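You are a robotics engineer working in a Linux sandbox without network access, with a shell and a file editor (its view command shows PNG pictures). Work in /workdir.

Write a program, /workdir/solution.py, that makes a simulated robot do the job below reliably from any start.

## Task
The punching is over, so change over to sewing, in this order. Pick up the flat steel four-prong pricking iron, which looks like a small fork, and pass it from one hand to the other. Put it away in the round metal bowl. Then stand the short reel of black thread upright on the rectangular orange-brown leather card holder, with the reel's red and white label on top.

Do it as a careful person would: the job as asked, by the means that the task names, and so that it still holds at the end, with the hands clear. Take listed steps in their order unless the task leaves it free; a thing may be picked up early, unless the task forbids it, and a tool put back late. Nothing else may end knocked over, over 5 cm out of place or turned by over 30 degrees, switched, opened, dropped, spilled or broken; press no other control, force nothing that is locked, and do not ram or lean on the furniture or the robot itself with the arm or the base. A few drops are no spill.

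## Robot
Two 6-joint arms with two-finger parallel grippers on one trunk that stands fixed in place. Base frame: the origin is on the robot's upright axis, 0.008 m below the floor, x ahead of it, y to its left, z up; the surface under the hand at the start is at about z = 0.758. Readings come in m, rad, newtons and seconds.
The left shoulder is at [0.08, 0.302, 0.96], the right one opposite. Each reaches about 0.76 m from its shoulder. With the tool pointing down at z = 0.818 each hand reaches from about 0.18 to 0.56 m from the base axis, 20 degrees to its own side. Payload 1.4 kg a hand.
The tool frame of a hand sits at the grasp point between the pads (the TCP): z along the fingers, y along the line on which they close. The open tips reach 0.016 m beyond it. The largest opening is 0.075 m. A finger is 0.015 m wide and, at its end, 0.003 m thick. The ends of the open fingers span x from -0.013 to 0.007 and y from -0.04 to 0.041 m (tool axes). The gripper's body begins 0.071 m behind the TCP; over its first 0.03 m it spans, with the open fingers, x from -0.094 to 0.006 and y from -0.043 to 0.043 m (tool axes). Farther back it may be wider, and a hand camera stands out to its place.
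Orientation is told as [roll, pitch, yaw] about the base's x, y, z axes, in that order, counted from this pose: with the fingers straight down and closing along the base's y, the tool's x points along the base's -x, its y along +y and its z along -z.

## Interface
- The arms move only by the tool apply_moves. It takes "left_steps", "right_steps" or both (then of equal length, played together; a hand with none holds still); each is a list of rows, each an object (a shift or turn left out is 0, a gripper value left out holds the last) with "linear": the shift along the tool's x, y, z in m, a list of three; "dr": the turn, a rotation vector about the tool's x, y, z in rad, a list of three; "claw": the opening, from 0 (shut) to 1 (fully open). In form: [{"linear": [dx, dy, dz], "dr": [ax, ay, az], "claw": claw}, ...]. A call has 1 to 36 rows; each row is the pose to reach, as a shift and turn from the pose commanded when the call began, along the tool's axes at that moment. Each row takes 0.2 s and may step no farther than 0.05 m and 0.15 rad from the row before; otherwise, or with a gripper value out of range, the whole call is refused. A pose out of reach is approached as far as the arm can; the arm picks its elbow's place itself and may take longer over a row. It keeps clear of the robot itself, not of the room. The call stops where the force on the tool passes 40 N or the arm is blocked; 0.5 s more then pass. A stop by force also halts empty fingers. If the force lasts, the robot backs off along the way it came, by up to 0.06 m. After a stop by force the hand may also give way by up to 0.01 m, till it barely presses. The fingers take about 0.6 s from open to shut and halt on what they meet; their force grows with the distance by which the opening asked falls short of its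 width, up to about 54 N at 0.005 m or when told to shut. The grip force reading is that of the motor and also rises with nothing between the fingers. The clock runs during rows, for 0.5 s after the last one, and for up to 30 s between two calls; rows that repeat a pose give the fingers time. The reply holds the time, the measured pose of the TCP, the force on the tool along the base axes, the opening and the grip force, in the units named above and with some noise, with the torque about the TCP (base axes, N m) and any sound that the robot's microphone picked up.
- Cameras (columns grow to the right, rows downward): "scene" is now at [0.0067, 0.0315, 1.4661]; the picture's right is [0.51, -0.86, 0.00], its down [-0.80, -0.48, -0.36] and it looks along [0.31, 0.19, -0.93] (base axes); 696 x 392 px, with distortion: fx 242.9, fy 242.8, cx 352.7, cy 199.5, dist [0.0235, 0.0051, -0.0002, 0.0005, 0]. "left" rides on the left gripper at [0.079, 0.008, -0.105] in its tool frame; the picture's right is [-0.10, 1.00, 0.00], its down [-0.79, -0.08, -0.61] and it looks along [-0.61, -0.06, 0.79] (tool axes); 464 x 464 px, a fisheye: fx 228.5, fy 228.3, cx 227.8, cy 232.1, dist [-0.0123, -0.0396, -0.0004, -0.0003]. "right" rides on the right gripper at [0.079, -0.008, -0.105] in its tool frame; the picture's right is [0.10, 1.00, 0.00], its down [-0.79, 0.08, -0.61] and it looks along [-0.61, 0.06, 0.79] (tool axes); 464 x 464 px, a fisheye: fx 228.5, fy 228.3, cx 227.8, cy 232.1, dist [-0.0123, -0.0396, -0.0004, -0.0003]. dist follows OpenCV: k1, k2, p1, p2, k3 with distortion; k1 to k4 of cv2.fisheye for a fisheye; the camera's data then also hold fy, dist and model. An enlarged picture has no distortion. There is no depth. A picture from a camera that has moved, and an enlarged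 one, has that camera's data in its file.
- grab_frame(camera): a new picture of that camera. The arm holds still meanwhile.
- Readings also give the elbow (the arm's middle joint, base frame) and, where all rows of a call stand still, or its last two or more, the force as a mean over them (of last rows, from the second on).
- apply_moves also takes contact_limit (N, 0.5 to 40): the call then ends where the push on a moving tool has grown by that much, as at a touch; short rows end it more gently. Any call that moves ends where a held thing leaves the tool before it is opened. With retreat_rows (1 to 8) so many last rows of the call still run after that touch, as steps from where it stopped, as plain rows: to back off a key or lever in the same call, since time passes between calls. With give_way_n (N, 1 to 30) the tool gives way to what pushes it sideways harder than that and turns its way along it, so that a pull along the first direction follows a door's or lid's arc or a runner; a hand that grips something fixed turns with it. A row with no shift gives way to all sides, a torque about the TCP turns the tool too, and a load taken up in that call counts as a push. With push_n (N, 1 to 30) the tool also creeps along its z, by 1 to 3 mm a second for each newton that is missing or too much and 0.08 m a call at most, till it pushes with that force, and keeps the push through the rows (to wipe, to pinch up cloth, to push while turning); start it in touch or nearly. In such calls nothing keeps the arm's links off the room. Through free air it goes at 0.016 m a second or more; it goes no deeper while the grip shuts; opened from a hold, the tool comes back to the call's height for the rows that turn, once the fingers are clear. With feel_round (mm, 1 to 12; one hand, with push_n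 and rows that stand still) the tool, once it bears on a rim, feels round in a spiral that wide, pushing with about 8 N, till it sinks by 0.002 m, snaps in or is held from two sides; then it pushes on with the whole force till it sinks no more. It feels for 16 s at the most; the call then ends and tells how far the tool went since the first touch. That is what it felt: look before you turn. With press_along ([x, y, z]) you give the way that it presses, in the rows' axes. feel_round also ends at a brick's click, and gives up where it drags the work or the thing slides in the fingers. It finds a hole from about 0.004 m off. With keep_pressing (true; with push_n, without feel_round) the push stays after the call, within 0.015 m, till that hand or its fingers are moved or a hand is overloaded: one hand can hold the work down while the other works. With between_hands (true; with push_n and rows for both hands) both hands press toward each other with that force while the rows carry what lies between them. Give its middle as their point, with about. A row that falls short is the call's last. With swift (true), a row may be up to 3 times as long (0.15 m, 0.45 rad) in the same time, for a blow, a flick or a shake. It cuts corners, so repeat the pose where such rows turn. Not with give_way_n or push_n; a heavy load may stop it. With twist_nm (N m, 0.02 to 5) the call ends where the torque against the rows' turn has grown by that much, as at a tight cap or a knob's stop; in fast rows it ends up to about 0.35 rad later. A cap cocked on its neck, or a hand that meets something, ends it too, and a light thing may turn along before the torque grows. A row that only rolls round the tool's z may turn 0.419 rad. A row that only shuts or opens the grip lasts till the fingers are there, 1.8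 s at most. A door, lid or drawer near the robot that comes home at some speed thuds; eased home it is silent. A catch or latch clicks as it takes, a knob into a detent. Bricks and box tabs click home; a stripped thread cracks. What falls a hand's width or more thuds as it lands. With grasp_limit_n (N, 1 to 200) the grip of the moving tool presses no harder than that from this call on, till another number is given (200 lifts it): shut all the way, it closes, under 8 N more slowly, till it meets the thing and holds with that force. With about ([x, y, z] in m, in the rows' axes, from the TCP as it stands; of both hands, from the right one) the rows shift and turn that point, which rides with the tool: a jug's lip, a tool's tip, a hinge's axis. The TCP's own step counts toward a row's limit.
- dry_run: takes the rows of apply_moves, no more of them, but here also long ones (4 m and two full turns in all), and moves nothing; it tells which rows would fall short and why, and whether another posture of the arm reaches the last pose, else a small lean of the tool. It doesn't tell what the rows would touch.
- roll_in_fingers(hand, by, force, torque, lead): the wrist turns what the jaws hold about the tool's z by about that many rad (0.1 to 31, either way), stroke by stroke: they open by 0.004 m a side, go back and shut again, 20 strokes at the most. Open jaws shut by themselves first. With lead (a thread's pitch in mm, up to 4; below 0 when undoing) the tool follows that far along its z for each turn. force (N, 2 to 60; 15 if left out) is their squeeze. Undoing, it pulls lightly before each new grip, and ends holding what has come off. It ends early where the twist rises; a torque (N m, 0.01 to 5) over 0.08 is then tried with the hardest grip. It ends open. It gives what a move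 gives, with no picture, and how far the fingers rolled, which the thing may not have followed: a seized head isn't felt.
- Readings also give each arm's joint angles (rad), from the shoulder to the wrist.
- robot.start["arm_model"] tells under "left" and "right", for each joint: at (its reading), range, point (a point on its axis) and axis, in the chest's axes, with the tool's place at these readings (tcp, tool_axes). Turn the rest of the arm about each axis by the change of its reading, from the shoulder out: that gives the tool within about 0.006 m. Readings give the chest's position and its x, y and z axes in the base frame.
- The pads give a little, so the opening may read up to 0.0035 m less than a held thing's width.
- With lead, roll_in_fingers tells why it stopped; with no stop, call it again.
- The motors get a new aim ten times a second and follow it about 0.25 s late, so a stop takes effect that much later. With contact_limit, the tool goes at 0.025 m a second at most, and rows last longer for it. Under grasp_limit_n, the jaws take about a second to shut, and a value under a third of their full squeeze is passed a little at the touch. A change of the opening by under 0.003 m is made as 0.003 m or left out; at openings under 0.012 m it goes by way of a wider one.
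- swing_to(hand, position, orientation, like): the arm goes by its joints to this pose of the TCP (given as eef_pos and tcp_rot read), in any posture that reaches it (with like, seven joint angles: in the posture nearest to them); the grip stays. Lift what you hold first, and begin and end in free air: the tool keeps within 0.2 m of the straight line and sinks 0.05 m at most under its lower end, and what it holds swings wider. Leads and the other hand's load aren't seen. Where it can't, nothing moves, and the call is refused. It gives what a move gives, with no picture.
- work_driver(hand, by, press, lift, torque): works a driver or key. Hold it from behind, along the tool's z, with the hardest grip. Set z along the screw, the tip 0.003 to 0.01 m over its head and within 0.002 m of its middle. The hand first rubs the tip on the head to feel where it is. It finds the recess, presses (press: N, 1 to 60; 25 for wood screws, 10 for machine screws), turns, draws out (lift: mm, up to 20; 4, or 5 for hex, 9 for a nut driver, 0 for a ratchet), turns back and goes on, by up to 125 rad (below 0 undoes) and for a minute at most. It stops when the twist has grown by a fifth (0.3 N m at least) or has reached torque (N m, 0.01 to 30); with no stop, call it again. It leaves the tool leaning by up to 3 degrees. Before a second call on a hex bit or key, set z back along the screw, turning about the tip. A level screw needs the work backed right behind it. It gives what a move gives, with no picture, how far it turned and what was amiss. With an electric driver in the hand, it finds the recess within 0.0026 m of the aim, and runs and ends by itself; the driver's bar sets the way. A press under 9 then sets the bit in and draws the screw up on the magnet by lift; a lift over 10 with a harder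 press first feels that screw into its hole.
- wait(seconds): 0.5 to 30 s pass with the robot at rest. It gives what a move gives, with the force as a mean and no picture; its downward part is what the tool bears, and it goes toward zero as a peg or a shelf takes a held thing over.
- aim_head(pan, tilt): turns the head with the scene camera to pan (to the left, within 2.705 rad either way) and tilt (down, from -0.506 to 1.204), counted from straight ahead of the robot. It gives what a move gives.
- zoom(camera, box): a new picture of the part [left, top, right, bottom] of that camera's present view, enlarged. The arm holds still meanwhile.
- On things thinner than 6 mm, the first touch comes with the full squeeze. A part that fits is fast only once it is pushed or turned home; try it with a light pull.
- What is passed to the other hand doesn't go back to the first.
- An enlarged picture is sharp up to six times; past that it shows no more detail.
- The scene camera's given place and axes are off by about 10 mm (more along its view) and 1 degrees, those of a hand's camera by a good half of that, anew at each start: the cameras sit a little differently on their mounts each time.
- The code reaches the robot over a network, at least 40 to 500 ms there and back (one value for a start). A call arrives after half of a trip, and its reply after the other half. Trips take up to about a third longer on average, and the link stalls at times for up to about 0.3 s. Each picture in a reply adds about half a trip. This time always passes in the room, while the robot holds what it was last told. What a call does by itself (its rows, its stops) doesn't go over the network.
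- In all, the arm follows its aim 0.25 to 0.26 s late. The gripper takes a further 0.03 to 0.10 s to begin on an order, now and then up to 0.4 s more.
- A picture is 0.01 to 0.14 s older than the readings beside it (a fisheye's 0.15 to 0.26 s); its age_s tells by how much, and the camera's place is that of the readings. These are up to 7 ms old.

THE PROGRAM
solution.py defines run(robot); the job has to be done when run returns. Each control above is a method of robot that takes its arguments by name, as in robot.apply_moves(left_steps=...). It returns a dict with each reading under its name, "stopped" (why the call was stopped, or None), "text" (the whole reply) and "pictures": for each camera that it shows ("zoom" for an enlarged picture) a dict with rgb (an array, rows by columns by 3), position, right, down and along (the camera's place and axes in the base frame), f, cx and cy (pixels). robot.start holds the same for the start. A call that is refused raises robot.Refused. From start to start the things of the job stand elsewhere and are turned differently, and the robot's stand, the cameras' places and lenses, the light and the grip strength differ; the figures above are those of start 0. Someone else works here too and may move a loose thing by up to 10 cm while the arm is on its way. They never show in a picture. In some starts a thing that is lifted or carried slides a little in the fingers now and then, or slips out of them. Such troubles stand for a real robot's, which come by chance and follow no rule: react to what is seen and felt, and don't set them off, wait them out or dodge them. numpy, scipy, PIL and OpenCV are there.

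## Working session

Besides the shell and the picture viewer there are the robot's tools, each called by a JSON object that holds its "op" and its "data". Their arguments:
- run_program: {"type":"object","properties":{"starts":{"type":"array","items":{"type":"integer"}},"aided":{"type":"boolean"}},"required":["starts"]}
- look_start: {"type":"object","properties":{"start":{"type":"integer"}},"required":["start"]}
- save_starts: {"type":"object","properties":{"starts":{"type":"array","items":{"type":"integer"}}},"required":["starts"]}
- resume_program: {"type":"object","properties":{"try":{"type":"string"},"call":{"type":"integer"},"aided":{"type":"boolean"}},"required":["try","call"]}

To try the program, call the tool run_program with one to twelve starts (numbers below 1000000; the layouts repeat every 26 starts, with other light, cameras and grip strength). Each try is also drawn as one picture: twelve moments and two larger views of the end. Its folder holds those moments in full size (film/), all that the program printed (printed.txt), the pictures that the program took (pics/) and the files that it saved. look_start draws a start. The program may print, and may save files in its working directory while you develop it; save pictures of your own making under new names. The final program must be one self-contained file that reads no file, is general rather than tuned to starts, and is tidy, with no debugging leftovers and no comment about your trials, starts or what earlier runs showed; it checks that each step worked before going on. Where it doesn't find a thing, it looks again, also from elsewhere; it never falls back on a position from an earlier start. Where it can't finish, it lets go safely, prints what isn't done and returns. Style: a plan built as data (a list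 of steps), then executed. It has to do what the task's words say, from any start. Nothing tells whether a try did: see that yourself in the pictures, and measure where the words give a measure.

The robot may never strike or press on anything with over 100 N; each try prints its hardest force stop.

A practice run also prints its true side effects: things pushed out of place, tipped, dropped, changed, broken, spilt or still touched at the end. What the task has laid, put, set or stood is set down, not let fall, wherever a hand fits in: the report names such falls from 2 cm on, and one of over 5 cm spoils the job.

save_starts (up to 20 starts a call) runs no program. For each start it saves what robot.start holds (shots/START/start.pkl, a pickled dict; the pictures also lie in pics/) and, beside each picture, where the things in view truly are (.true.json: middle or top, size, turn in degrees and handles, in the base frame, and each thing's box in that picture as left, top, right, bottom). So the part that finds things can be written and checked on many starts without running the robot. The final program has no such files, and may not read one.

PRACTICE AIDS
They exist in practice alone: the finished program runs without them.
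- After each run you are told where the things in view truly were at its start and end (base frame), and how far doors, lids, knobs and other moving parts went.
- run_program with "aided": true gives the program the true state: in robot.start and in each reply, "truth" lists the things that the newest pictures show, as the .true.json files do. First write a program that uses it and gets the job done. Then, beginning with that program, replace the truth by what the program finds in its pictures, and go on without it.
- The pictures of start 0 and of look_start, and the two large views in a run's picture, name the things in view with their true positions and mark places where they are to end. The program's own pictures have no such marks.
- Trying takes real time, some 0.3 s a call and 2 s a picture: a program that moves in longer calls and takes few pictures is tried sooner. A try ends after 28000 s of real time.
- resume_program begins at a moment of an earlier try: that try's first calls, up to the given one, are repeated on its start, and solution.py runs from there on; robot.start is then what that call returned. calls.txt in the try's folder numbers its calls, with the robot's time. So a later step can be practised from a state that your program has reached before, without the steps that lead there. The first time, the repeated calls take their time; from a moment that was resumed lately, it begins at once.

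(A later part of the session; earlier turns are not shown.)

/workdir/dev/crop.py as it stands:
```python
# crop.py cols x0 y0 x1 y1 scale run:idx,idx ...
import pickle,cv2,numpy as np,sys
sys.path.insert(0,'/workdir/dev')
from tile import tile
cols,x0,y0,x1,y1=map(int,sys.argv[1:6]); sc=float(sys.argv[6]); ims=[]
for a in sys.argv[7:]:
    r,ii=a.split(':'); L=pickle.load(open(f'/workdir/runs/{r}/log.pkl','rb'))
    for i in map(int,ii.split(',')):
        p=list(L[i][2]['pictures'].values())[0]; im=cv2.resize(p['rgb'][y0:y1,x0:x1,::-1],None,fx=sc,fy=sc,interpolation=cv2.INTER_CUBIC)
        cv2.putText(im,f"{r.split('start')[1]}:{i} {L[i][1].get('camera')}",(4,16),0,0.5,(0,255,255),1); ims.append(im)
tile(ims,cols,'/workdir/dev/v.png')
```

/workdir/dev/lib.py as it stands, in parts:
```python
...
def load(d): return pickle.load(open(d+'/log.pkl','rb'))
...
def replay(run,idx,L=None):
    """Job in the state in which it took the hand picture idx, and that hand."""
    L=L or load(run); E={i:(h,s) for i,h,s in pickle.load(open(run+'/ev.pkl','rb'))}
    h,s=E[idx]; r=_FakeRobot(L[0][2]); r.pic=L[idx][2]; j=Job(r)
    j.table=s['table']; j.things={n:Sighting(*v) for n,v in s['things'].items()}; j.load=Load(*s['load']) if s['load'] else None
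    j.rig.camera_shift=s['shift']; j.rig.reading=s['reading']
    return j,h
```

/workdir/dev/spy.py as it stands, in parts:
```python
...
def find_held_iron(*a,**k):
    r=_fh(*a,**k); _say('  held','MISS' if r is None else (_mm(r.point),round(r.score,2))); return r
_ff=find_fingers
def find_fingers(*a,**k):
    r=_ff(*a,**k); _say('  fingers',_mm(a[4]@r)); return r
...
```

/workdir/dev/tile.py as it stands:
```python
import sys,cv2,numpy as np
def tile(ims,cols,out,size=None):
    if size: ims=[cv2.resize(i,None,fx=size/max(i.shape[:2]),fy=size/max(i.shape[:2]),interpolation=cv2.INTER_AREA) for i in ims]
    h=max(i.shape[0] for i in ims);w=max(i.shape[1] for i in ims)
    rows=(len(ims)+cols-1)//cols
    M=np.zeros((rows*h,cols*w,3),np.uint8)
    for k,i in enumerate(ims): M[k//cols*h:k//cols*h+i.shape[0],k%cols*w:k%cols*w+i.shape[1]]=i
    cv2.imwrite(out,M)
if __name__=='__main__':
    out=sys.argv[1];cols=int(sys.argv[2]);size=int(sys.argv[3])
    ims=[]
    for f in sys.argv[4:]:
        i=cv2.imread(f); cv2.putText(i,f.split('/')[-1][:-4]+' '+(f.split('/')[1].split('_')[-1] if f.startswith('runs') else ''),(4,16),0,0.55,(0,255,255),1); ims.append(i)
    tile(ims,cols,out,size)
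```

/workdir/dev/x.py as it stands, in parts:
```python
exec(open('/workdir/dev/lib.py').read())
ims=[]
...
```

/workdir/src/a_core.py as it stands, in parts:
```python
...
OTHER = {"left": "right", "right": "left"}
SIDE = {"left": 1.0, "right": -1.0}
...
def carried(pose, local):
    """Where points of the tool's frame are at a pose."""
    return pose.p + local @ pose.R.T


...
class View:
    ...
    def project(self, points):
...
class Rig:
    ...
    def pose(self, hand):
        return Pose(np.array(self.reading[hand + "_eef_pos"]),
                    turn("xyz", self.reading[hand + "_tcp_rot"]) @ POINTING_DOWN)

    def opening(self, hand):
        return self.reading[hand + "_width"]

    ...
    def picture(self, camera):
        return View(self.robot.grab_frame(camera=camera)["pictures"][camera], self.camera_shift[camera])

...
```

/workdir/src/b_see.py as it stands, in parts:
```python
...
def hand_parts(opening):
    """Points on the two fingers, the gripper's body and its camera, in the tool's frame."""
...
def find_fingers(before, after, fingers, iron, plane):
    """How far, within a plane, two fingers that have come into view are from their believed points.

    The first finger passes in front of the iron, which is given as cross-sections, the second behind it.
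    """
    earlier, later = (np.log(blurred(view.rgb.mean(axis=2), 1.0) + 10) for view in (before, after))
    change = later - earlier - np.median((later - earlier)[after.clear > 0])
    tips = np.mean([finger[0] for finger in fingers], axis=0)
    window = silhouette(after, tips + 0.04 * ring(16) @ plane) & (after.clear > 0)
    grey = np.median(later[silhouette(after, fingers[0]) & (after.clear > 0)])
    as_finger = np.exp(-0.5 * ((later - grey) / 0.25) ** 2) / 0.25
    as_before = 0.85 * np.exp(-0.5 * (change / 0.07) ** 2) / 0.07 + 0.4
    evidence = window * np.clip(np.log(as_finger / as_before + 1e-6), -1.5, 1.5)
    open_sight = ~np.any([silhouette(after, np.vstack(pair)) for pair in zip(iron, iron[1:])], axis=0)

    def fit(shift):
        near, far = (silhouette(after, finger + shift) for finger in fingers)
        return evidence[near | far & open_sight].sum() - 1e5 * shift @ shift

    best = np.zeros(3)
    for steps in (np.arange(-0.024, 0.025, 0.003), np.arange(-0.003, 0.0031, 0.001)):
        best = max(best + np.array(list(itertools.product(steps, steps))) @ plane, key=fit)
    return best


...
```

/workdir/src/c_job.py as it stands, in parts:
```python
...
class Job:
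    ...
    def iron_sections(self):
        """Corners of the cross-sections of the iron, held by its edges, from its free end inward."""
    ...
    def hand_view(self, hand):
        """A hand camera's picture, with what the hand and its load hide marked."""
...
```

View /workdir/dev/v.png

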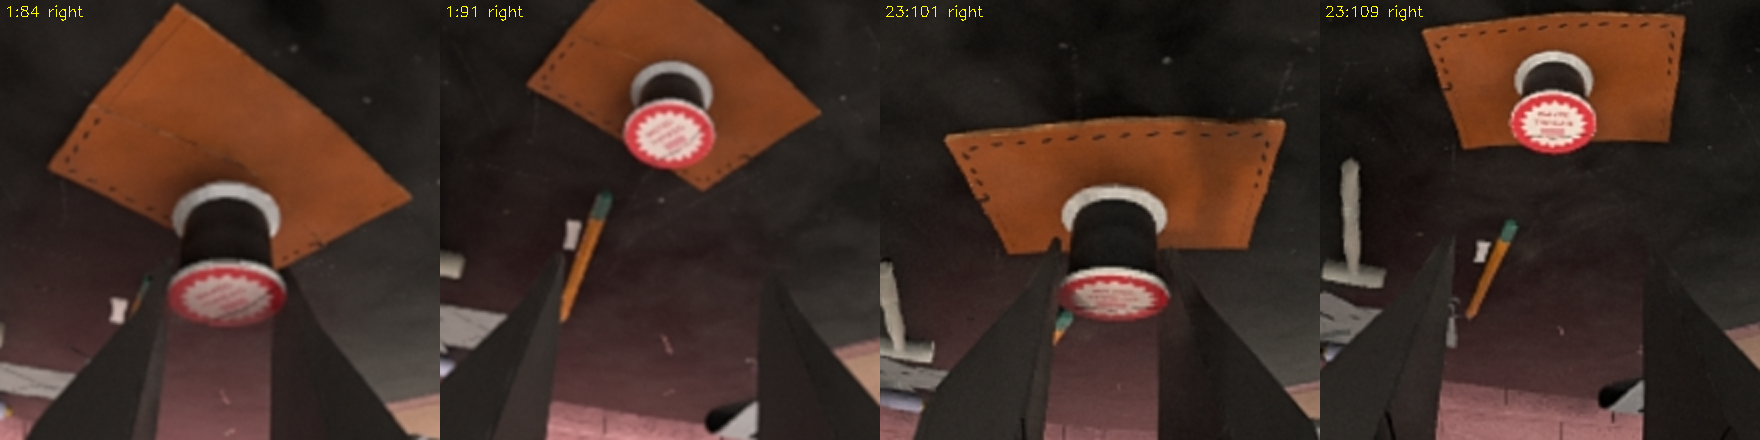

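{"op": "run_program", "data": {"starts": [4,6,14,17,3,5,7,8,9,10,11,12], "aided": true}}

```text
start 4: the program ran to its end; ended at 189 s after 110 calls; force stops 0; side effects: none; picture: runs/010_start4/film.png
truly, at the start (base frame, m): four-prong pricking iron middle [0.442, -0.168, 0.745], turned 77.0 degrees; metal bowl top [0.404, 0.186, 0.744], turned -97.0 degrees; thread reel middle [0.292, 0.127, 0.758], turned 66.0 degrees; leather card holder middle [0.511, 0.025, 0.744], turned 142.0 degrees; metal bowl middle [0.404, 0.186, 0.763], turned -97.0 degrees
truly, at the end (base frame, m): four-prong pricking iron middle [0.389, 0.191, 0.773], turned -20.0 degrees; metal bowl top [0.404, 0.186, 0.744], turned -97.0 degrees; thread reel middle [0.513, 0.022, 0.76], turned 49.0 degrees; leather card holder middle [0.511, 0.025, 0.744], turned 142.0 degrees; metal bowl middle [0.404, 0.186, 0.763], turned -97.0 degrees; double-sided tape roll middle [0.63, 0.522, 0.751], turned -88.0 degrees

start 6: the program ran to its end; ended at 157 s after 104 calls; force stops 0; side effects: none; picture: runs/010_start6/film.png
truly, at the start (base frame, m): four-prong pricking iron middle [0.547, -0.276, 0.754], turned -21.0 degrees; metal bowl top [0.408, 0.135, 0.753], turned 129.0 degrees; thread reel middle [0.276, 0.04, 0.767], turned -117.0 degrees; leather card holder middle [0.468, -0.101, 0.753], turned 57.0 degrees; metal bowl middle [0.408, 0.135, 0.772], turned 129.0 degrees
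truly, at the end (base frame, m): four-prong pricking iron middle [0.394, 0.142, 0.782], turned -26.0 degrees; metal bowl top [0.408, 0.135, 0.753], turned 129.0 degrees; thread reel middle [0.466, -0.102, 0.769], turned -114.0 degrees; leather card holder middle [0.468, -0.101, 0.753], turned 57.0 degrees; metal bowl middle [0.408, 0.135, 0.772], turned 129.0 degrees

start 14: the program ran to its end; ended at 658 s after 464 calls; force stops 0; side effects: none; picture: runs/010_start14/film.png
truly, at the start (base frame, m): four-prong pricking iron middle [0.452, -0.146, 0.742], turned 21.0 degrees; metal bowl top [0.509, 0.039, 0.741], turned 121.0 degrees; thread reel middle [0.372, -0.061, 0.755], turned 42.0 degrees; leather card holder middle [0.652, 0.03, 0.741], turned 159.0 degrees; metal bowl middle [0.509, 0.039, 0.761], turned 121.0 degrees
truly, at the end (base frame, m): four-prong pricking iron middle [0.494, 0.046, 0.767], turned -29.0 degrees; metal bowl top [0.51, 0.039, 0.741], turned 121.0 degrees; thread reel middle [0.372, -0.061, 0.755], turned 42.0 degrees; leather card holder middle [0.652, 0.03, 0.741], turned 159.0 degrees
Trying to pass the iron to the other hand: the left hand does not get its fingers round the iron.
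Trying to pass the iron to the other hand: the left hand does not get its fingers round the iron.
Trying to pick up the reel: the hand does not come to rest over the reel.
Trying to pick up the reel: the hand does not come to rest over the reel.
Trying to pick up the reel: the hand does not come to rest over the reel.
Trying to pick up the reel: the hand does not come to rest over the reel.
Trying to pick up the reel: the hand does not come to rest over the reel.
Not done: pick up the reel; stand the reel on the card holder; clear the hands and check the reel.

start 17: the program ran to its end; ended at 268 s after 141 calls; force stops 0; side effects: none; picture: runs/010_start17/film.png
truly, at the start (base frame, m): four-prong pricking iron middle [0.408, -0.188, 0.746], turned -47.0 degrees; metal bowl top [0.419, 0.157, 0.745], turned -176.0 degrees; thread reel middle [0.522, 0.106, 0.758], turned -173.0 degrees; leather card holder middle [0.569, -0.021, 0.745], turned 167.0 degrees; metal bowl middle [0.419, 0.157, 0.764], turned -176.0 degrees
truly, at the end (base frame, m): four-prong pricking iron middle [0.402, 0.164, 0.774], turned -23.0 degrees; metal bowl top [0.419, 0.157, 0.745], turned -175.0 degrees; thread reel middle [0.571, -0.019, 0.761], turned 133.0 degrees; leather card holder middle [0.57, -0.022, 0.745], turned 167.0 degrees; metal bowl middle [0.419, 0.157, 0.764], turned -175.0 degrees
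Trying to pick up the reel: the hand does not come to rest over the reel.

start 3: the program ran to its end; ended at 186 s after 102 calls; force stops 0; side effects: none; picture: runs/010_start3/film.png
truly, at the start (base frame, m): four-prong pricking iron middle [0.38, -0.289, 0.75], turned -154.0 degrees; metal bowl top [0.369, 0.18, 0.749], turned -39.0 degrees; thread reel middle [0.299, -0.093, 0.762], turned -61.0 degrees; leather card holder middle [0.618, -0.049, 0.749], turned 17.0 degrees; metal bowl middle [0.369, 0.18, 0.768], turned -39.0 degrees
truly, at the end (base frame, m): four-prong pricking iron middle [0.348, 0.184, 0.774], turned 161.0 degrees; metal bowl top [0.367, 0.18, 0.749], turned -39.0 degrees; thread reel middle [0.615, -0.048, 0.765], turned -78.0 degrees; leather card holder middle [0.617, -0.049, 0.749], turned 17.0 degrees; metal bowl middle [0.367, 0.18, 0.768], turned -39.0 degrees; double-sided tape roll middle [0.656, 0.417, 0.756], turned -91.0 degrees

start 5: the program ran to its end; ended at 152 s after 108 calls; force stops 0; side effects: none; picture: runs/010_start5/film.png
truly, at the start (base frame, m): four-prong pricking iron middle [0.313, -0.257, 0.745], turned -145.0 degrees; metal bowl top [0.458, 0.132, 0.744], turned 49.0 degrees; thread reel middle [0.29, 0.14, 0.758], turned -43.0 degrees; leather card holder middle [0.386, -0.08, 0.744], turned 127.0 degrees; metal bowl middle [0.458, 0.132, 0.763], turned 49.0 degrees
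truly, at the end (base frame, m): four-prong pricking iron middle [0.44, 0.137, 0.773], turned 155.0 degrees; metal bowl top [0.458, 0.132, 0.744], turned 49.0 degrees; thread reel middle [0.382, -0.08, 0.76], turned -49.0 degrees; leather card holder middle [0.386, -0.08, 0.744], turned 127.0 degrees; metal bowl middle [0.458, 0.132, 0.763], turned 49.0 degrees

start 7: the program ran to its end; ended at 154 s after 105 calls; force stops 0; side effects: none; picture: runs/010_start7/film.png
truly, at the start (base frame, m): four-prong pricking iron middle [0.354, -0.273, 0.747], turned 148.0 degrees; metal bowl top [0.508, 0.079, 0.746], turned -2.0 degrees; thread reel middle [0.463, -0.018, 0.76], turned 146.0 degrees; leather card holder middle [0.499, -0.129, 0.746], turned -46.0 degrees; metal bowl middle [0.508, 0.079, 0.766], turned -2.0 degrees
truly, at the end (base frame, m): four-prong pricking iron middle [0.492, 0.087, 0.775], turned 154.0 degrees; metal bowl top [0.508, 0.079, 0.746], turned -2.0 degrees; thread reel middle [0.5, -0.129, 0.763], turned 149.0 degrees; leather card holder middle [0.499, -0.129, 0.746], turned -46.0 degrees

start 8: the program ran to its end; ended at 151 s after 97 calls; force stops 0; side effects: none; picture: runs/010_start8/film.png
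truly, at the start (base frame, m): four-prong pricking iron middle [0.388, -0.044, 0.756], turned -29.0 degrees; metal bowl top [0.452, 0.173, 0.755], turned 78.0 degrees; thread reel middle [0.392, 0.037, 0.769], turned -106.0 degrees; leather card holder middle [0.563, -0.096, 0.755], turned -113.0 degrees; metal bowl middle [0.452, 0.173, 0.774], turned 78.0 degrees
truly, at the end (base frame, m): four-prong pricking iron middle [0.435, 0.175, 0.781], turned -15.0 degrees; metal bowl top [0.452, 0.173, 0.755], turned 78.0 degrees; thread reel middle [0.565, -0.094, 0.771], turned -129.0 degrees; leather card holder middle [0.563, -0.096, 0.755], turned -113.0 degrees; metal bowl middle [0.452, 0.173, 0.774], turned 78.0 degrees; double-sided tape roll middle [0.645, 0.498, 0.762], turned -87.0 degrees

start 9: the program ran to its end; ended at 173 s after 98 calls; force stops 0; side effects: none; picture: runs/010_start9/film.png
truly, at the start (base frame, m): four-prong pricking iron middle [0.45, -0.223, 0.76], turned -175.0 degrees; metal bowl top [0.485, 0.162, 0.759], turned -123.0 degrees; thread reel middle [0.382, -0.042, 0.773], turned -122.0 degrees; leather card holder middle [0.559, -0.023, 0.759], turned -131.0 degrees; metal bowl middle [0.485, 0.162, 0.778], turned -123.0 degrees
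truly, at the end (base frame, m): four-prong pricking iron middle [0.466, 0.172, 0.785], turned 164.0 degrees; metal bowl top [0.484, 0.163, 0.759], turned -123.0 degrees; thread reel middle [0.562, -0.022, 0.775], turned -132.0 degrees; leather card holder middle [0.559, -0.023, 0.759], turned -131.0 degrees; metal bowl middle [0.484, 0.163, 0.778], turned -123.0 degrees

start 10: the program ran to its end; ended at 152 s after 99 calls; force stops 0; side effects: none; picture: runs/010_start10/film.png
truly, at the start (base frame, m): four-prong pricking iron middle [0.487, -0.175, 0.748], turned -168.0 degrees; metal bowl top [0.366, 0.132, 0.747], turned -96.0 degrees; thread reel middle [0.506, -0.017, 0.761], turned 63.0 degrees; leather card holder middle [0.605, -0.058, 0.747], turned 167.0 degrees; metal bowl middle [0.366, 0.132, 0.766], turned -96.0 degrees
truly, at the end (base frame, m): four-prong pricking iron middle [0.346, 0.137, 0.772], turned 153.0 degrees; metal bowl top [0.362, 0.133, 0.747], turned -96.0 degrees; thread reel middle [0.594, -0.064, 0.763], turned 53.0 degrees; leather card holder middle [0.605, -0.058, 0.747], turned 167.0 degrees; metal bowl middle [0.362, 0.133, 0.766], turned -96.0 degrees

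start 11: the program ran to its end; ended at 158 s after 103 calls; force stops 0; side effects: none; picture: runs/010_start11/film.png
truly, at the start (base frame, m): four-prong pricking iron middle [0.486, -0.203, 0.754], turned 105.0 degrees; metal bowl top [0.456, 0.122, 0.753], turned -125.0 degrees; thread reel middle [0.379, -0.128, 0.766], turned -102.0 degrees; leather card holder middle [0.499, -0.083, 0.753], turned -29.0 degrees; metal bowl middle [0.456, 0.122, 0.772], turned -125.0 degrees
truly, at the end (base frame, m): four-prong pricking iron middle [0.441, 0.13, 0.782], turned -18.0 degrees; metal bowl top [0.456, 0.122, 0.753], turned -125.0 degrees; thread reel middle [0.5, -0.083, 0.769], turned -104.0 degrees; leather card holder middle [0.5, -0.083, 0.753], turned -29.0 degrees; metal bowl middle [0.456, 0.122, 0.772], turned -125.0 degrees

start 12: the program ran to its end; ended at 426 s after 282 calls; force stops 0; side effects: thread reel is still touched; picture: runs/010_start12/film.png
truly, at the start (base frame, m): four-prong pricking iron middle [0.407, -0.074, 0.743], turned -134.0 degrees; metal bowl top [0.375, 0.174, 0.742], turned 162.0 degrees; thread reel middle [0.266, 0.125, 0.756], turned 166.0 degrees; leather card holder middle [0.604, 0.001, 0.742], turned -94.0 degrees; metal bowl middle [0.375, 0.174, 0.761], turned 162.0 degrees
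truly, at the end (base frame, m): four-prong pricking iron middle [0.359, 0.18, 0.77], turned 161.0 degrees; metal bowl top [0.375, 0.174, 0.742], turned 162.0 degrees; thread reel middle [0.325, -0.177, 1.2], turned 139.0 degrees; leather card holder middle [0.604, 0.001, 0.742], turned -94.0 degrees; metal bowl middle [0.375, 0.174, 0.761], turned 162.0 degrees
Trying to stand the reel on the card holder: the hand does not come to rest over the holder.
Trying to stand the reel on the card holder: the hand does not come to rest over the holder.
Trying to stand the reel on the card holder: the right hand has no way to the holder.
Trying to stand the reel on the card holder: the right hand has no way to the holder.
Trying to stand the reel on the card holder: cannot find the holder.
Trying to let go: the reel does not come to rest.
Not done: pick up the reel; stand the reel on the card holder; clear the hands and check the reel.
```

```bash
cd /workdir && for s in 14 17 12; do echo "#### $s"; sed -n '/== pick_reel/,$p' runs/010_start$s/trace.txt | cut -c1-170 | head -22; done; echo; sed -n '/== pass_iron/,/== stow/p' runs/010_start14/trace.txt | cut -c1-150|grep -v load
```

```text
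#### 14
[124] == pick_reel 176.7
[129] survey {reel: ([17.8, -6.6, 2.3], 1.0), holder: ([13.7, -3.5, 2.3], 0.95)}
[132] glance left reel (at, [368.9, -74.1, 780.2], local, [51.3, -25.1, 51.7], score, 1.0) (err, [-3.1, -13.1, 10.2])
[135] glance left reel (at, [367.9, -74.3, 777.9], local, [23.3, -1.4, 26.5], score, 1.0) (err, [-4.1, -13.3, 7.9])
[138] glance left reel MISS 
[141] glance left reel (at, [368.1, -75.9, 783.4], local, [68.9, 0.4, 79.3], score, 1.0) (err, [-3.9, -14.9, 13.4])
[144] glance left reel (at, [366.9, -74.1, 781.0], local, [56.0, 1.3, 57.2], score, 1.0) (err, [-5.1, -13.1, 11.0])
[147] glance left reel (at, [369.0, -73.4, 778.1], local, [21.3, 2.2, 28.2], score, 1.0) (err, [-3.0, -12.4, 8.1])
[150] glance left reel MISS 
[153] glance left reel (at, [368.2, -75.4, 783.4], local, [70.0, -1.5, 77.4], score, 1.0) (err, [-3.8, -14.4, 13.4])
[156] glance left reel (at, [367.4, -75.0, 780.9], local, [54.0, 0.5, 58.5], score, 1.0) (err, [-4.6, -14.0, 10.9])
[159] glance left reel (at, [368.5, -74.3, 777.7], local, [22.7, 1.4, 26.5], score, 1.0) (err, [-3.5, -13.3, 7.7])
[162] glance left reel MISS 
[165] glance left reel (at, [369.3, -76.1, 782.3], local, [71.2, 0.5, 79.5], score, 1.0) (err, [-2.7, -15.1, 12.3])
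[168] glance left reel (at, [367.9, -75.3, 780.3], local, [55.2, -2.7, 57.9], score, 1.0) (err, [-4.1, -14.3, 10.3])
[171] glance left reel (at, [368.1, -73.8, 777.9], local, [23.1, 1.1, 27.9], score, 1.0) (err, [-3.9, -12.8, 7.9])
[174] glance left reel MISS 
[177] glance left reel (at, [368.5, -75.4, 783.5], local, [70.0, -0.6, 78.8], score, 1.0) (err, [-3.5, -14.4, 13.5])
[180] glance left reel (at, [368.6, -74.0, 780.8], local, [55.2, 0.6, 58.6], score, 1.0) (err, [-3.4, -13.0, 10.8])
[183] glance left reel (at, [368.8, -72.6, 777.4], local, [22.9, 1.3, 27.9], score, 1.0) (err, [-3.2, -11.6, 7.4])
[186] glance left reel MISS 
[189] glance left reel (at, [367.8, -74.5, 785.8], local, [66.0, -3.7, 77.4], score, 1.0) (err, [-4.2, -13.5, 15.8])
#### 17
[63] == pick_reel 118.7
[68] survey {reel: ([-13.9, -6.0, -4.2], 1.0), holder: ([-17.8, -3.6, -4.2], 1.0)}
[71] glance left reel (at, [520.1, 110.8, 770.6], local, [23.0, 12.2, 76.7], score, 1.0) (err, [-1.9, 4.8, -2.4])
[75] glance left reel (at, [575.0, 104.9, 763.7], local, [-31.2, 14.5, 60.1], score, 1.0) (err, [2.0, 3.9, -9.3])
[80] glance left reel (at, [572.8, 110.0, 771.6], local, [30.9, 6.8, 66.7], score, 1.0) (err, [-0.2, 9.0, -1.4])
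[82] glance left reel (at, [575.4, 106.3, 768.1], local, [19.9, -0.0, 65.6], score, 1.0) (err, [2.4, 5.3, -4.9])
[86] glance left reel (at, [576.9, 104.3, 766.2], local, [10.9, -1.5, 34.1], score, 1.0) (err, [3.9, 3.3, -6.8])
[90] glance left reel (at, [570.3, 110.2, 775.0], local, [43.8, 9.1, 71.6], score, 1.0) (err, [-2.7, 9.2, 2.0])
[92] glance left reel (at, [574.5, 106.6, 768.5], local, [23.1, 1.9, 73.1], score, 1.0) (err, [1.5, 5.6, -4.5])
[96] glance left reel (at, [577.3, 104.0, 766.1], local, [7.2, -2.0, 34.0], score, 1.0) (err, [4.3, 3.0, -6.9])
[96] SETBACK the hand does not come to rest over the reel
[100] == pick_reel 193.0
[104] survey {reel: ([-13.8, -5.6, -6.9], 1.0), holder: ([-15.9, -3.8, -6.9], 1.0)}
[107] glance left reel (at, [572.4, 106.6, 770.7], local, [25.5, 1.8, 79.1], score, 1.0) (err, [-0.6, 5.6, -2.3])
[110] glance left reel (at, [576.5, 107.4, 768.9], local, [14.1, 0.1, 34.9], score, 1.0) (err, [3.5, 6.4, -4.1])
[113] glance left reel (at, [580.4, 105.9, 766.2], local, [-4.8, -3.3, 2.4], score, 1.0) (err, [7.4, 4.9, -6.8])
[114] grip left 0.0 -> 0.032 29.1
[117] load w [0.032, 0.0261] (believe, [578.3, 107.6, 839.4], 64, 90, local, [-4.7, -0.0, -2.0]) (true, reel, [0.573, 0.104, 0.829], -173.0, 0, [0.814, 0.844], 117)
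[117] == stand_reel 222.9
[120] glance left holder (at, [568.5, -13.7, 742.6], local, [34.8, 17.2, 78.5], score, 1.0) (err, [-0.5, 7.3, -3.4])
[123] glance left holder (at, [571.3, -10.2, 742.0], local, [27.4, 4.1, 51.3], score, 1.0) (err, [2.3, 10.8, -4.0])
[126] glance left holder (at, [572.2, -12.8, 740.1], local, [16.5, -2.1, 39.2], score, 1.0) (err, [3.2, 8.2, -5.9])
#### 12
[57] == pick_reel 97.2
[62] survey {reel: ([2.7, -4.1, 4.6], 1.0), holder: ([-1.6, -6.0, 5.6], 1.0)}
[65] glance right reel (at, [265.5, 121.8, 774.7], local, [40.3, 6.0, 68.3], score, 1.0) (err, [-0.5, -3.2, 3.7])
[68] glance right reel (at, [294.1, 43.7, 770.8], local, [60.4, -68.7, 1.5], score, 1.0) (err, [4.1, 2.7, -0.2])
[72] glance right reel (at, [291.8, 38.4, 773.2], local, [53.8, -4.3, 60.1], score, 1.0) (err, [1.8, -2.6, 2.2])
[76] glance right reel (at, [292.4, 40.0, 770.4], local, [18.2, 0.7, 31.9], score, 1.0) (err, [2.4, -1.0, -0.6])
[79] glance right reel (at, [293.2, 44.0, 768.3], local, [-6.8, 0.6, 2.9], score, 1.0) (err, [3.2, 3.0, -2.7])
[80] grip right 0.0 -> 0.0319 26.4
[82] load w [0.0748, 0.0319] (believe, [291.2, 39.5, 826.5], 48, 89, local, [-6.8, 0.0, 2.9]) (true, reel, [0.287, 0.036, 0.814], 171.0, 1, [0.798, 0.829], 82)
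[82] == stand_reel 138.7
[84] glance right holder (at, [604.9, -2.2, 743.9], local, [58.6, -4.1, 89.2], score, 1.0) (err, [0.9, -3.2, 0.9])
[87]   approach off [-1.0, -1.1, -5.4]
[88] glance right holder (at, [605.4, -2.4, 742.4], local, [24.6, 0.3, 49.4], score, 1.0) (err, [1.4, -3.4, -0.6])
[91] glance right holder (at, [552.4, -36.1, 818.4], local, [24.9, -3.4, -60.4], score, 1.0) (err, [-51.6, -37.1, 75.4])
[95] glance right holder (at, [599.4, -4.1, 746.9], local, [41.1, 5.0, 164.6], score, 1.0) (err, [-4.6, -5.1, 3.9])
[97] glance right holder (at, [603.5, -0.2, 743.9], local, [55.5, 2.9, 89.7], score, 1.0) (err, [-0.5, -1.2, 0.9])
[100] glance right holder (at, [604.3, 0.8, 742.5], local, [31.3, 1.1, 53.2], score, 1.0) (err, [0.3, -0.2, -0.5])
[103] glance right holder (at, [437.4, -90.9, 817.9], local, [130.2, 0.7, -134.6], score, 1.0) (err, [-166.6, -91.9, 74.9])
[107] glance right holder (at, [580.5, -7.6, 749.9], local, [-42.7, 2.2, 230.4], score, 0.99) (err, [-23.5, -8.6, 6.9])
[109] glance right holder (at, [602.1, -0.2, 743.5], local, [40.3, -3.1, 101.3], score, 1.0) (err, [-1.9, -1.2, 0.5])
[112]   approach off [-1.6, -0.8, -5.5]
[113] glance right holder (at, [605.3, -2.0, 742.3], local, [22.9, -3.2, 50.2], score, 1.0) (err, [1.3, -3.0, -0.7])

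[34] == pass_iron 48.6
[38]   held ([-0.5, 0.1, -0.1], 0.9)
[40]   held ([-1.4, -8.0, 9.6], 0.9)
[44]   held MISS
[45]   fingers [-6.0, -6.0]
[48]   fingers [-0.0, 17.0]
[52]   approach off [-0.4, -13.8, -12.1]
[53]   fingers [16.0, 23.0]
[56]   approach off [0.4, -34.1, -27.9]
[57]   fingers [5.0, -2.0]
[58]   approach off [-0.1, -33.4, -28.0]
[58] SETBACK the left hand does not get its fingers round the iron
[58]   end w [0.0399, 0.0057] (believe, [342.0, -3.3, 831.9], -180, -1, local, [31.6, 0.0, 13.8]) (true, iron, [0.337, 0.0, 0.833], 2.0, 39, [0.824, 0
[62] == find_things 90.3
[62] == pick_iron 90.3
[62] == pass_iron 90.3
[66]   held ([0.5, 0.3, 0.4], 0.9)
[68]   held ([6.0, -3.7, 12.3], 0.81)
[73]   held MISS
[74]   fingers [-16.0, -3.0]
[79]   fingers [-1.0, 11.0]
[80]   approach off [1.4, -8.4, -8.6]
[81]   fingers [16.0, 11.0]
[83]   approach off [-0.3, -20.5, -16.9]
[84]   fingers [7.0, 9.0]
[85]   approach off [-0.9, -28.6, -25.1]
[85] SETBACK the left hand does not get its fingers round the iron
[85]   end w [0.0399, 0.0057] (believe, [341.6, 1.5, 832.5], 180, -1, local, [31.1, 0.0, 13.8]) (true, iron, [0.336, 0.005, 0.834], 2.0, 40, [0.825, 0
[89] == find_things 126.7
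[89] == pick_iron 126.7
[89] == pass_iron 126.7
[93]   held ([-0.0, -0.0, 0.0], 0.89)
[95]   held ([8.2, -2.2, 12.6], 0.82)
[98]   held MISS
[99]   fingers [-20.0, 4.0]
[104]   fingers [1.0, 6.0]
[104]   approach off [1.6, -5.3, -5.2]
[105]   fingers [-0.0, -0.0]
[105]   approach off [1.6, -5.3, -5.2]
[106]   fingers [-0.0, -0.0]
[106] offset [8.8, -11.0, -12.3] seat [-4.7, -0.6, -4.4] giver [371.2, -8.0, 844.0]
[107] grip left 0.0 -> 0.0034 58.8
[110]   end w [0.0034, 0.0258] (believe, [326.7, -0.1, 846.2], 180, 0, local, [-12.6, -0.0, -0.6]) (true, iron, [0.333, 0.006, 0.835], 2.0, 40, [0.827
[110] == stow_iron 156.0
```

```bash
cd /workdir && for d in runs/010_*; do echo "$d $(grep -E '  fingers' $d/trace.txt | sed 's/.*fingers//' | tr -d '\n')"; done; grep MISS runs/010_*/trace.txt | cut -d' ' -f1,3,4 | sed 's/trace.txt:\[[0-9]*\]//' | sort | uniq -c
```

```text
runs/010_start10  [-2.0, -9.0] [2.0, -1.0]
runs/010_start11  [-10.0, -16.0] [4.0, -3.0] [1.0, 1.0]
runs/010_start12  [-6.0, 8.0] [-1.0, -0.0]
runs/010_start14  [-6.0, -6.0] [-0.0, 17.0] [16.0, 23.0] [5.0, -2.0] [-16.0, -3.0] [-1.0, 11.0] [16.0, 11.0] [7.0, 9.0] [-20.0, 4.0] [1.0, 6.0] [-0.0, -0.0] [-0.0, -0.0]
runs/010_start17  [-4.0, -12.0] [-0.0, -4.0]
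runs/010_start3  [-5.0, -1.0] [-1.0, 2.0]
runs/010_start4  [-0.0, -3.0] [-1.0, -2.0]
runs/010_start5  [5.0, -10.0] [-1.0, -2.0]
runs/010_start6  [-9.0, -3.0] [-0.0, -0.0]
runs/010_start7  [4.0, -10.0] [-2.0, -2.0]
runs/010_start8  [-7.0, -8.0] [-0.0, -2.0]
runs/010_start9  [2.0, -13.0] [1.0, -1.0]
      2 runs/010_start12/ right holder
      3 runs/010_start14/  held
     25 runs/010_start14/ left reel
      1 runs/010_start3/ right reel
      1 runs/010_start4/ right reel
      1 runs/010_start5/ left reel
      1 runs/010_start6/ right reel
      1 runs/010_start7/ right reel
      1 runs/010_start8/ right reel
      1 runs/010_start9/ right reel
```

```bash
cd /workdir && python dev/crop.py 6 130 30 380 320 1.25 010_start14:39,40,44,45,48,53,94,95,98,99,104,138 010_start12:79,84,88,91,103,113
```

```text
(no output)
```

View /workdir/dev/v.png

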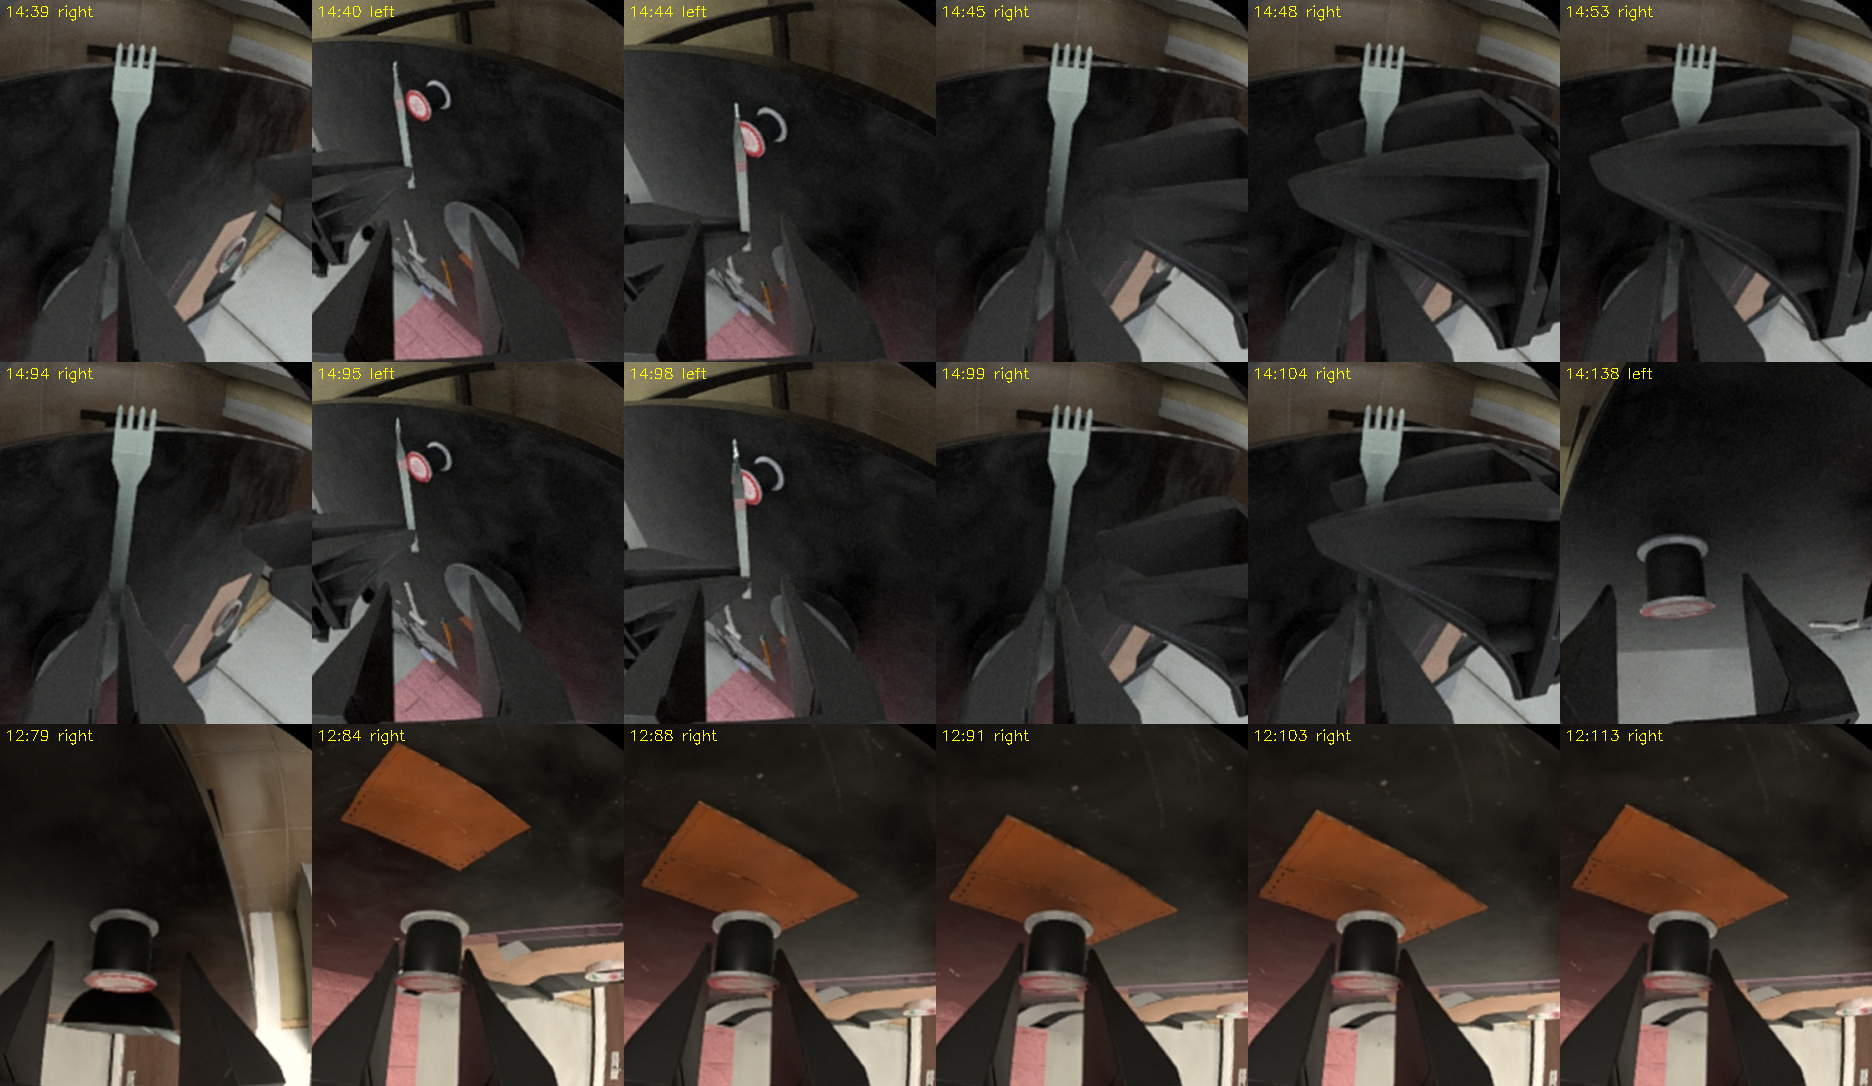

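```bash
cd /workdir && cat > dev/fing.py <<'EOF'
# replay every straddle of the given runs; draws evidence + fit
exec(open('/workdir/dev/lib.py').read())
import re
def sequences(run):
    seq=[];cur=None
    for l in open(run+'/trace.txt'):
        m=re.match(r'\[(\d+)\] +(\S+) ?(\S*)',l)
        if not m: continue
        i=int(m[1])
        if m[2]=='==': cur=[] if m[3]=='pass_iron' else None; seq.append(cur)
        elif cur is not None and m[2] in('held','fingers'): cur.append(i)
    return [s for s in seq if s and len(s)>3]
ims=[]
import sys as _s
EV={}
def prof(fr,ev,arg):
    if ev=='return' and fr.f_code.co_name=='find_fingers': EV['e']=fr.f_locals.get('evidence')
for run in sys.argv[2:]:
  L=load(run)
  for seq in sequences(run):
    j,h=replay(run,seq[1]-1,L); before=j.rig.picture(h); offset=np.zeros(3); iron=j.iron_sections(); giver=h; tk=OTHER[h]; out=[]
    for n,i in enumerate(seq[1:]):
        j,h=replay(run,i,L); v=j.hand_view(h); take=j.rig.pose(tk)
        if h==tk:
            r=find_held_iron(v,iron+offset,.012 if n else .032); offset=offset+(r.point if r else 0); out.append(f"T{(offset@take.R*1e3).round()}{r and round(r.score,2)}"); continue
        fing=[carried(take,p)-offset for p in hand_parts(j.rig.opening(tk))[:2]][::int(SIDE[tk])]
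        _s.setprofile(prof); sh=find_fingers(before,v,fing,iron,take.R.T[[0,2]]); _s.setprofile(None)
        out.append(f"G{((offset-sh)@take.R*1e3).round()}")
        im=(255*(v.rgb[...,::-1]/255)**.6).astype(np.uint8); e=EV['e']; e=cv2.cvtColor((128+e/np.abs(e).max()*127).astype(np.uint8),cv2.COLOR_GRAY2BGR)
        for f in fing:
            hull=cv2.convexHull(v.project(f+sh).round().astype(np.int32)); cv2.polylines(e,[hull],True,(0,0,255),1); cv2.polylines(im,[hull],True,(0,200,0),1)
        cv2.putText(im,f'{run.split("start")[1]}:{i}',(144,66),0,.45,(0,255,255)); ims.append(np.vstack([im[50:260,140:370],e[50:260,140:370]]))
    print(run,*out)
tile(ims,int(sys.argv[1]),'/workdir/dev/v.png')
EOF
python dev/fing.py 8 runs/010_start14 runs/010_start11 runs/010_start17 runs/010_start9 runs/010_start5 runs/010_start12
```

```text
runs/010_start14 T[  1. -13.  -1.]0.9 T[  1. -13.  -1.]None G[  7. -13.   5.] G[-12. -13. -26.] G[ -6. -13. -28.] G[-11. -13. -27.]
runs/010_start14 T[ -8. -12.  -2.]0.81 T[ -8. -12.  -2.]None G[  8. -12.   1.] G[  7. -12. -10.] G[-10. -12. -23.] G[  5. -12. -11.]
runs/010_start14 T[-10. -11.  -2.]0.82 T[-10. -11.  -2.]None G[ 10. -11.  -6.] G[  8. -11. -11.] G[  8. -11. -11.] G[  8. -11. -11.]
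runs/010_start11 T[7. 1. 1.]0.86 T[-4.  2. -3.]0.86 G[ 6.  2. 13.] G[ 2.  2. 16.] G[ 1.  2. 15.]
runs/010_start17 T[ 0. 10.  1.]0.97 T[-5. 10. -2.]0.93 G[-1. 10. 10.] G[-1. 10. 14.]
runs/010_start9 T[13.  5.  3.]0.79 T[ 3. 11. -1.]0.95 G[ 1. 11. 12.] G[-0. 11. 13.]
runs/010_start5 T[ 5. -0.  1.]0.98 T[5. 3. 2.]0.96 G[ 1.  3. 13.] G[ 2.  3. 14.]
runs/010_start12 T[ -1. -13.  -1.]0.98 T[  2. -15.   1.]0.97 G[  8. -15.  -6.] G[  8. -15.  -7.]
```

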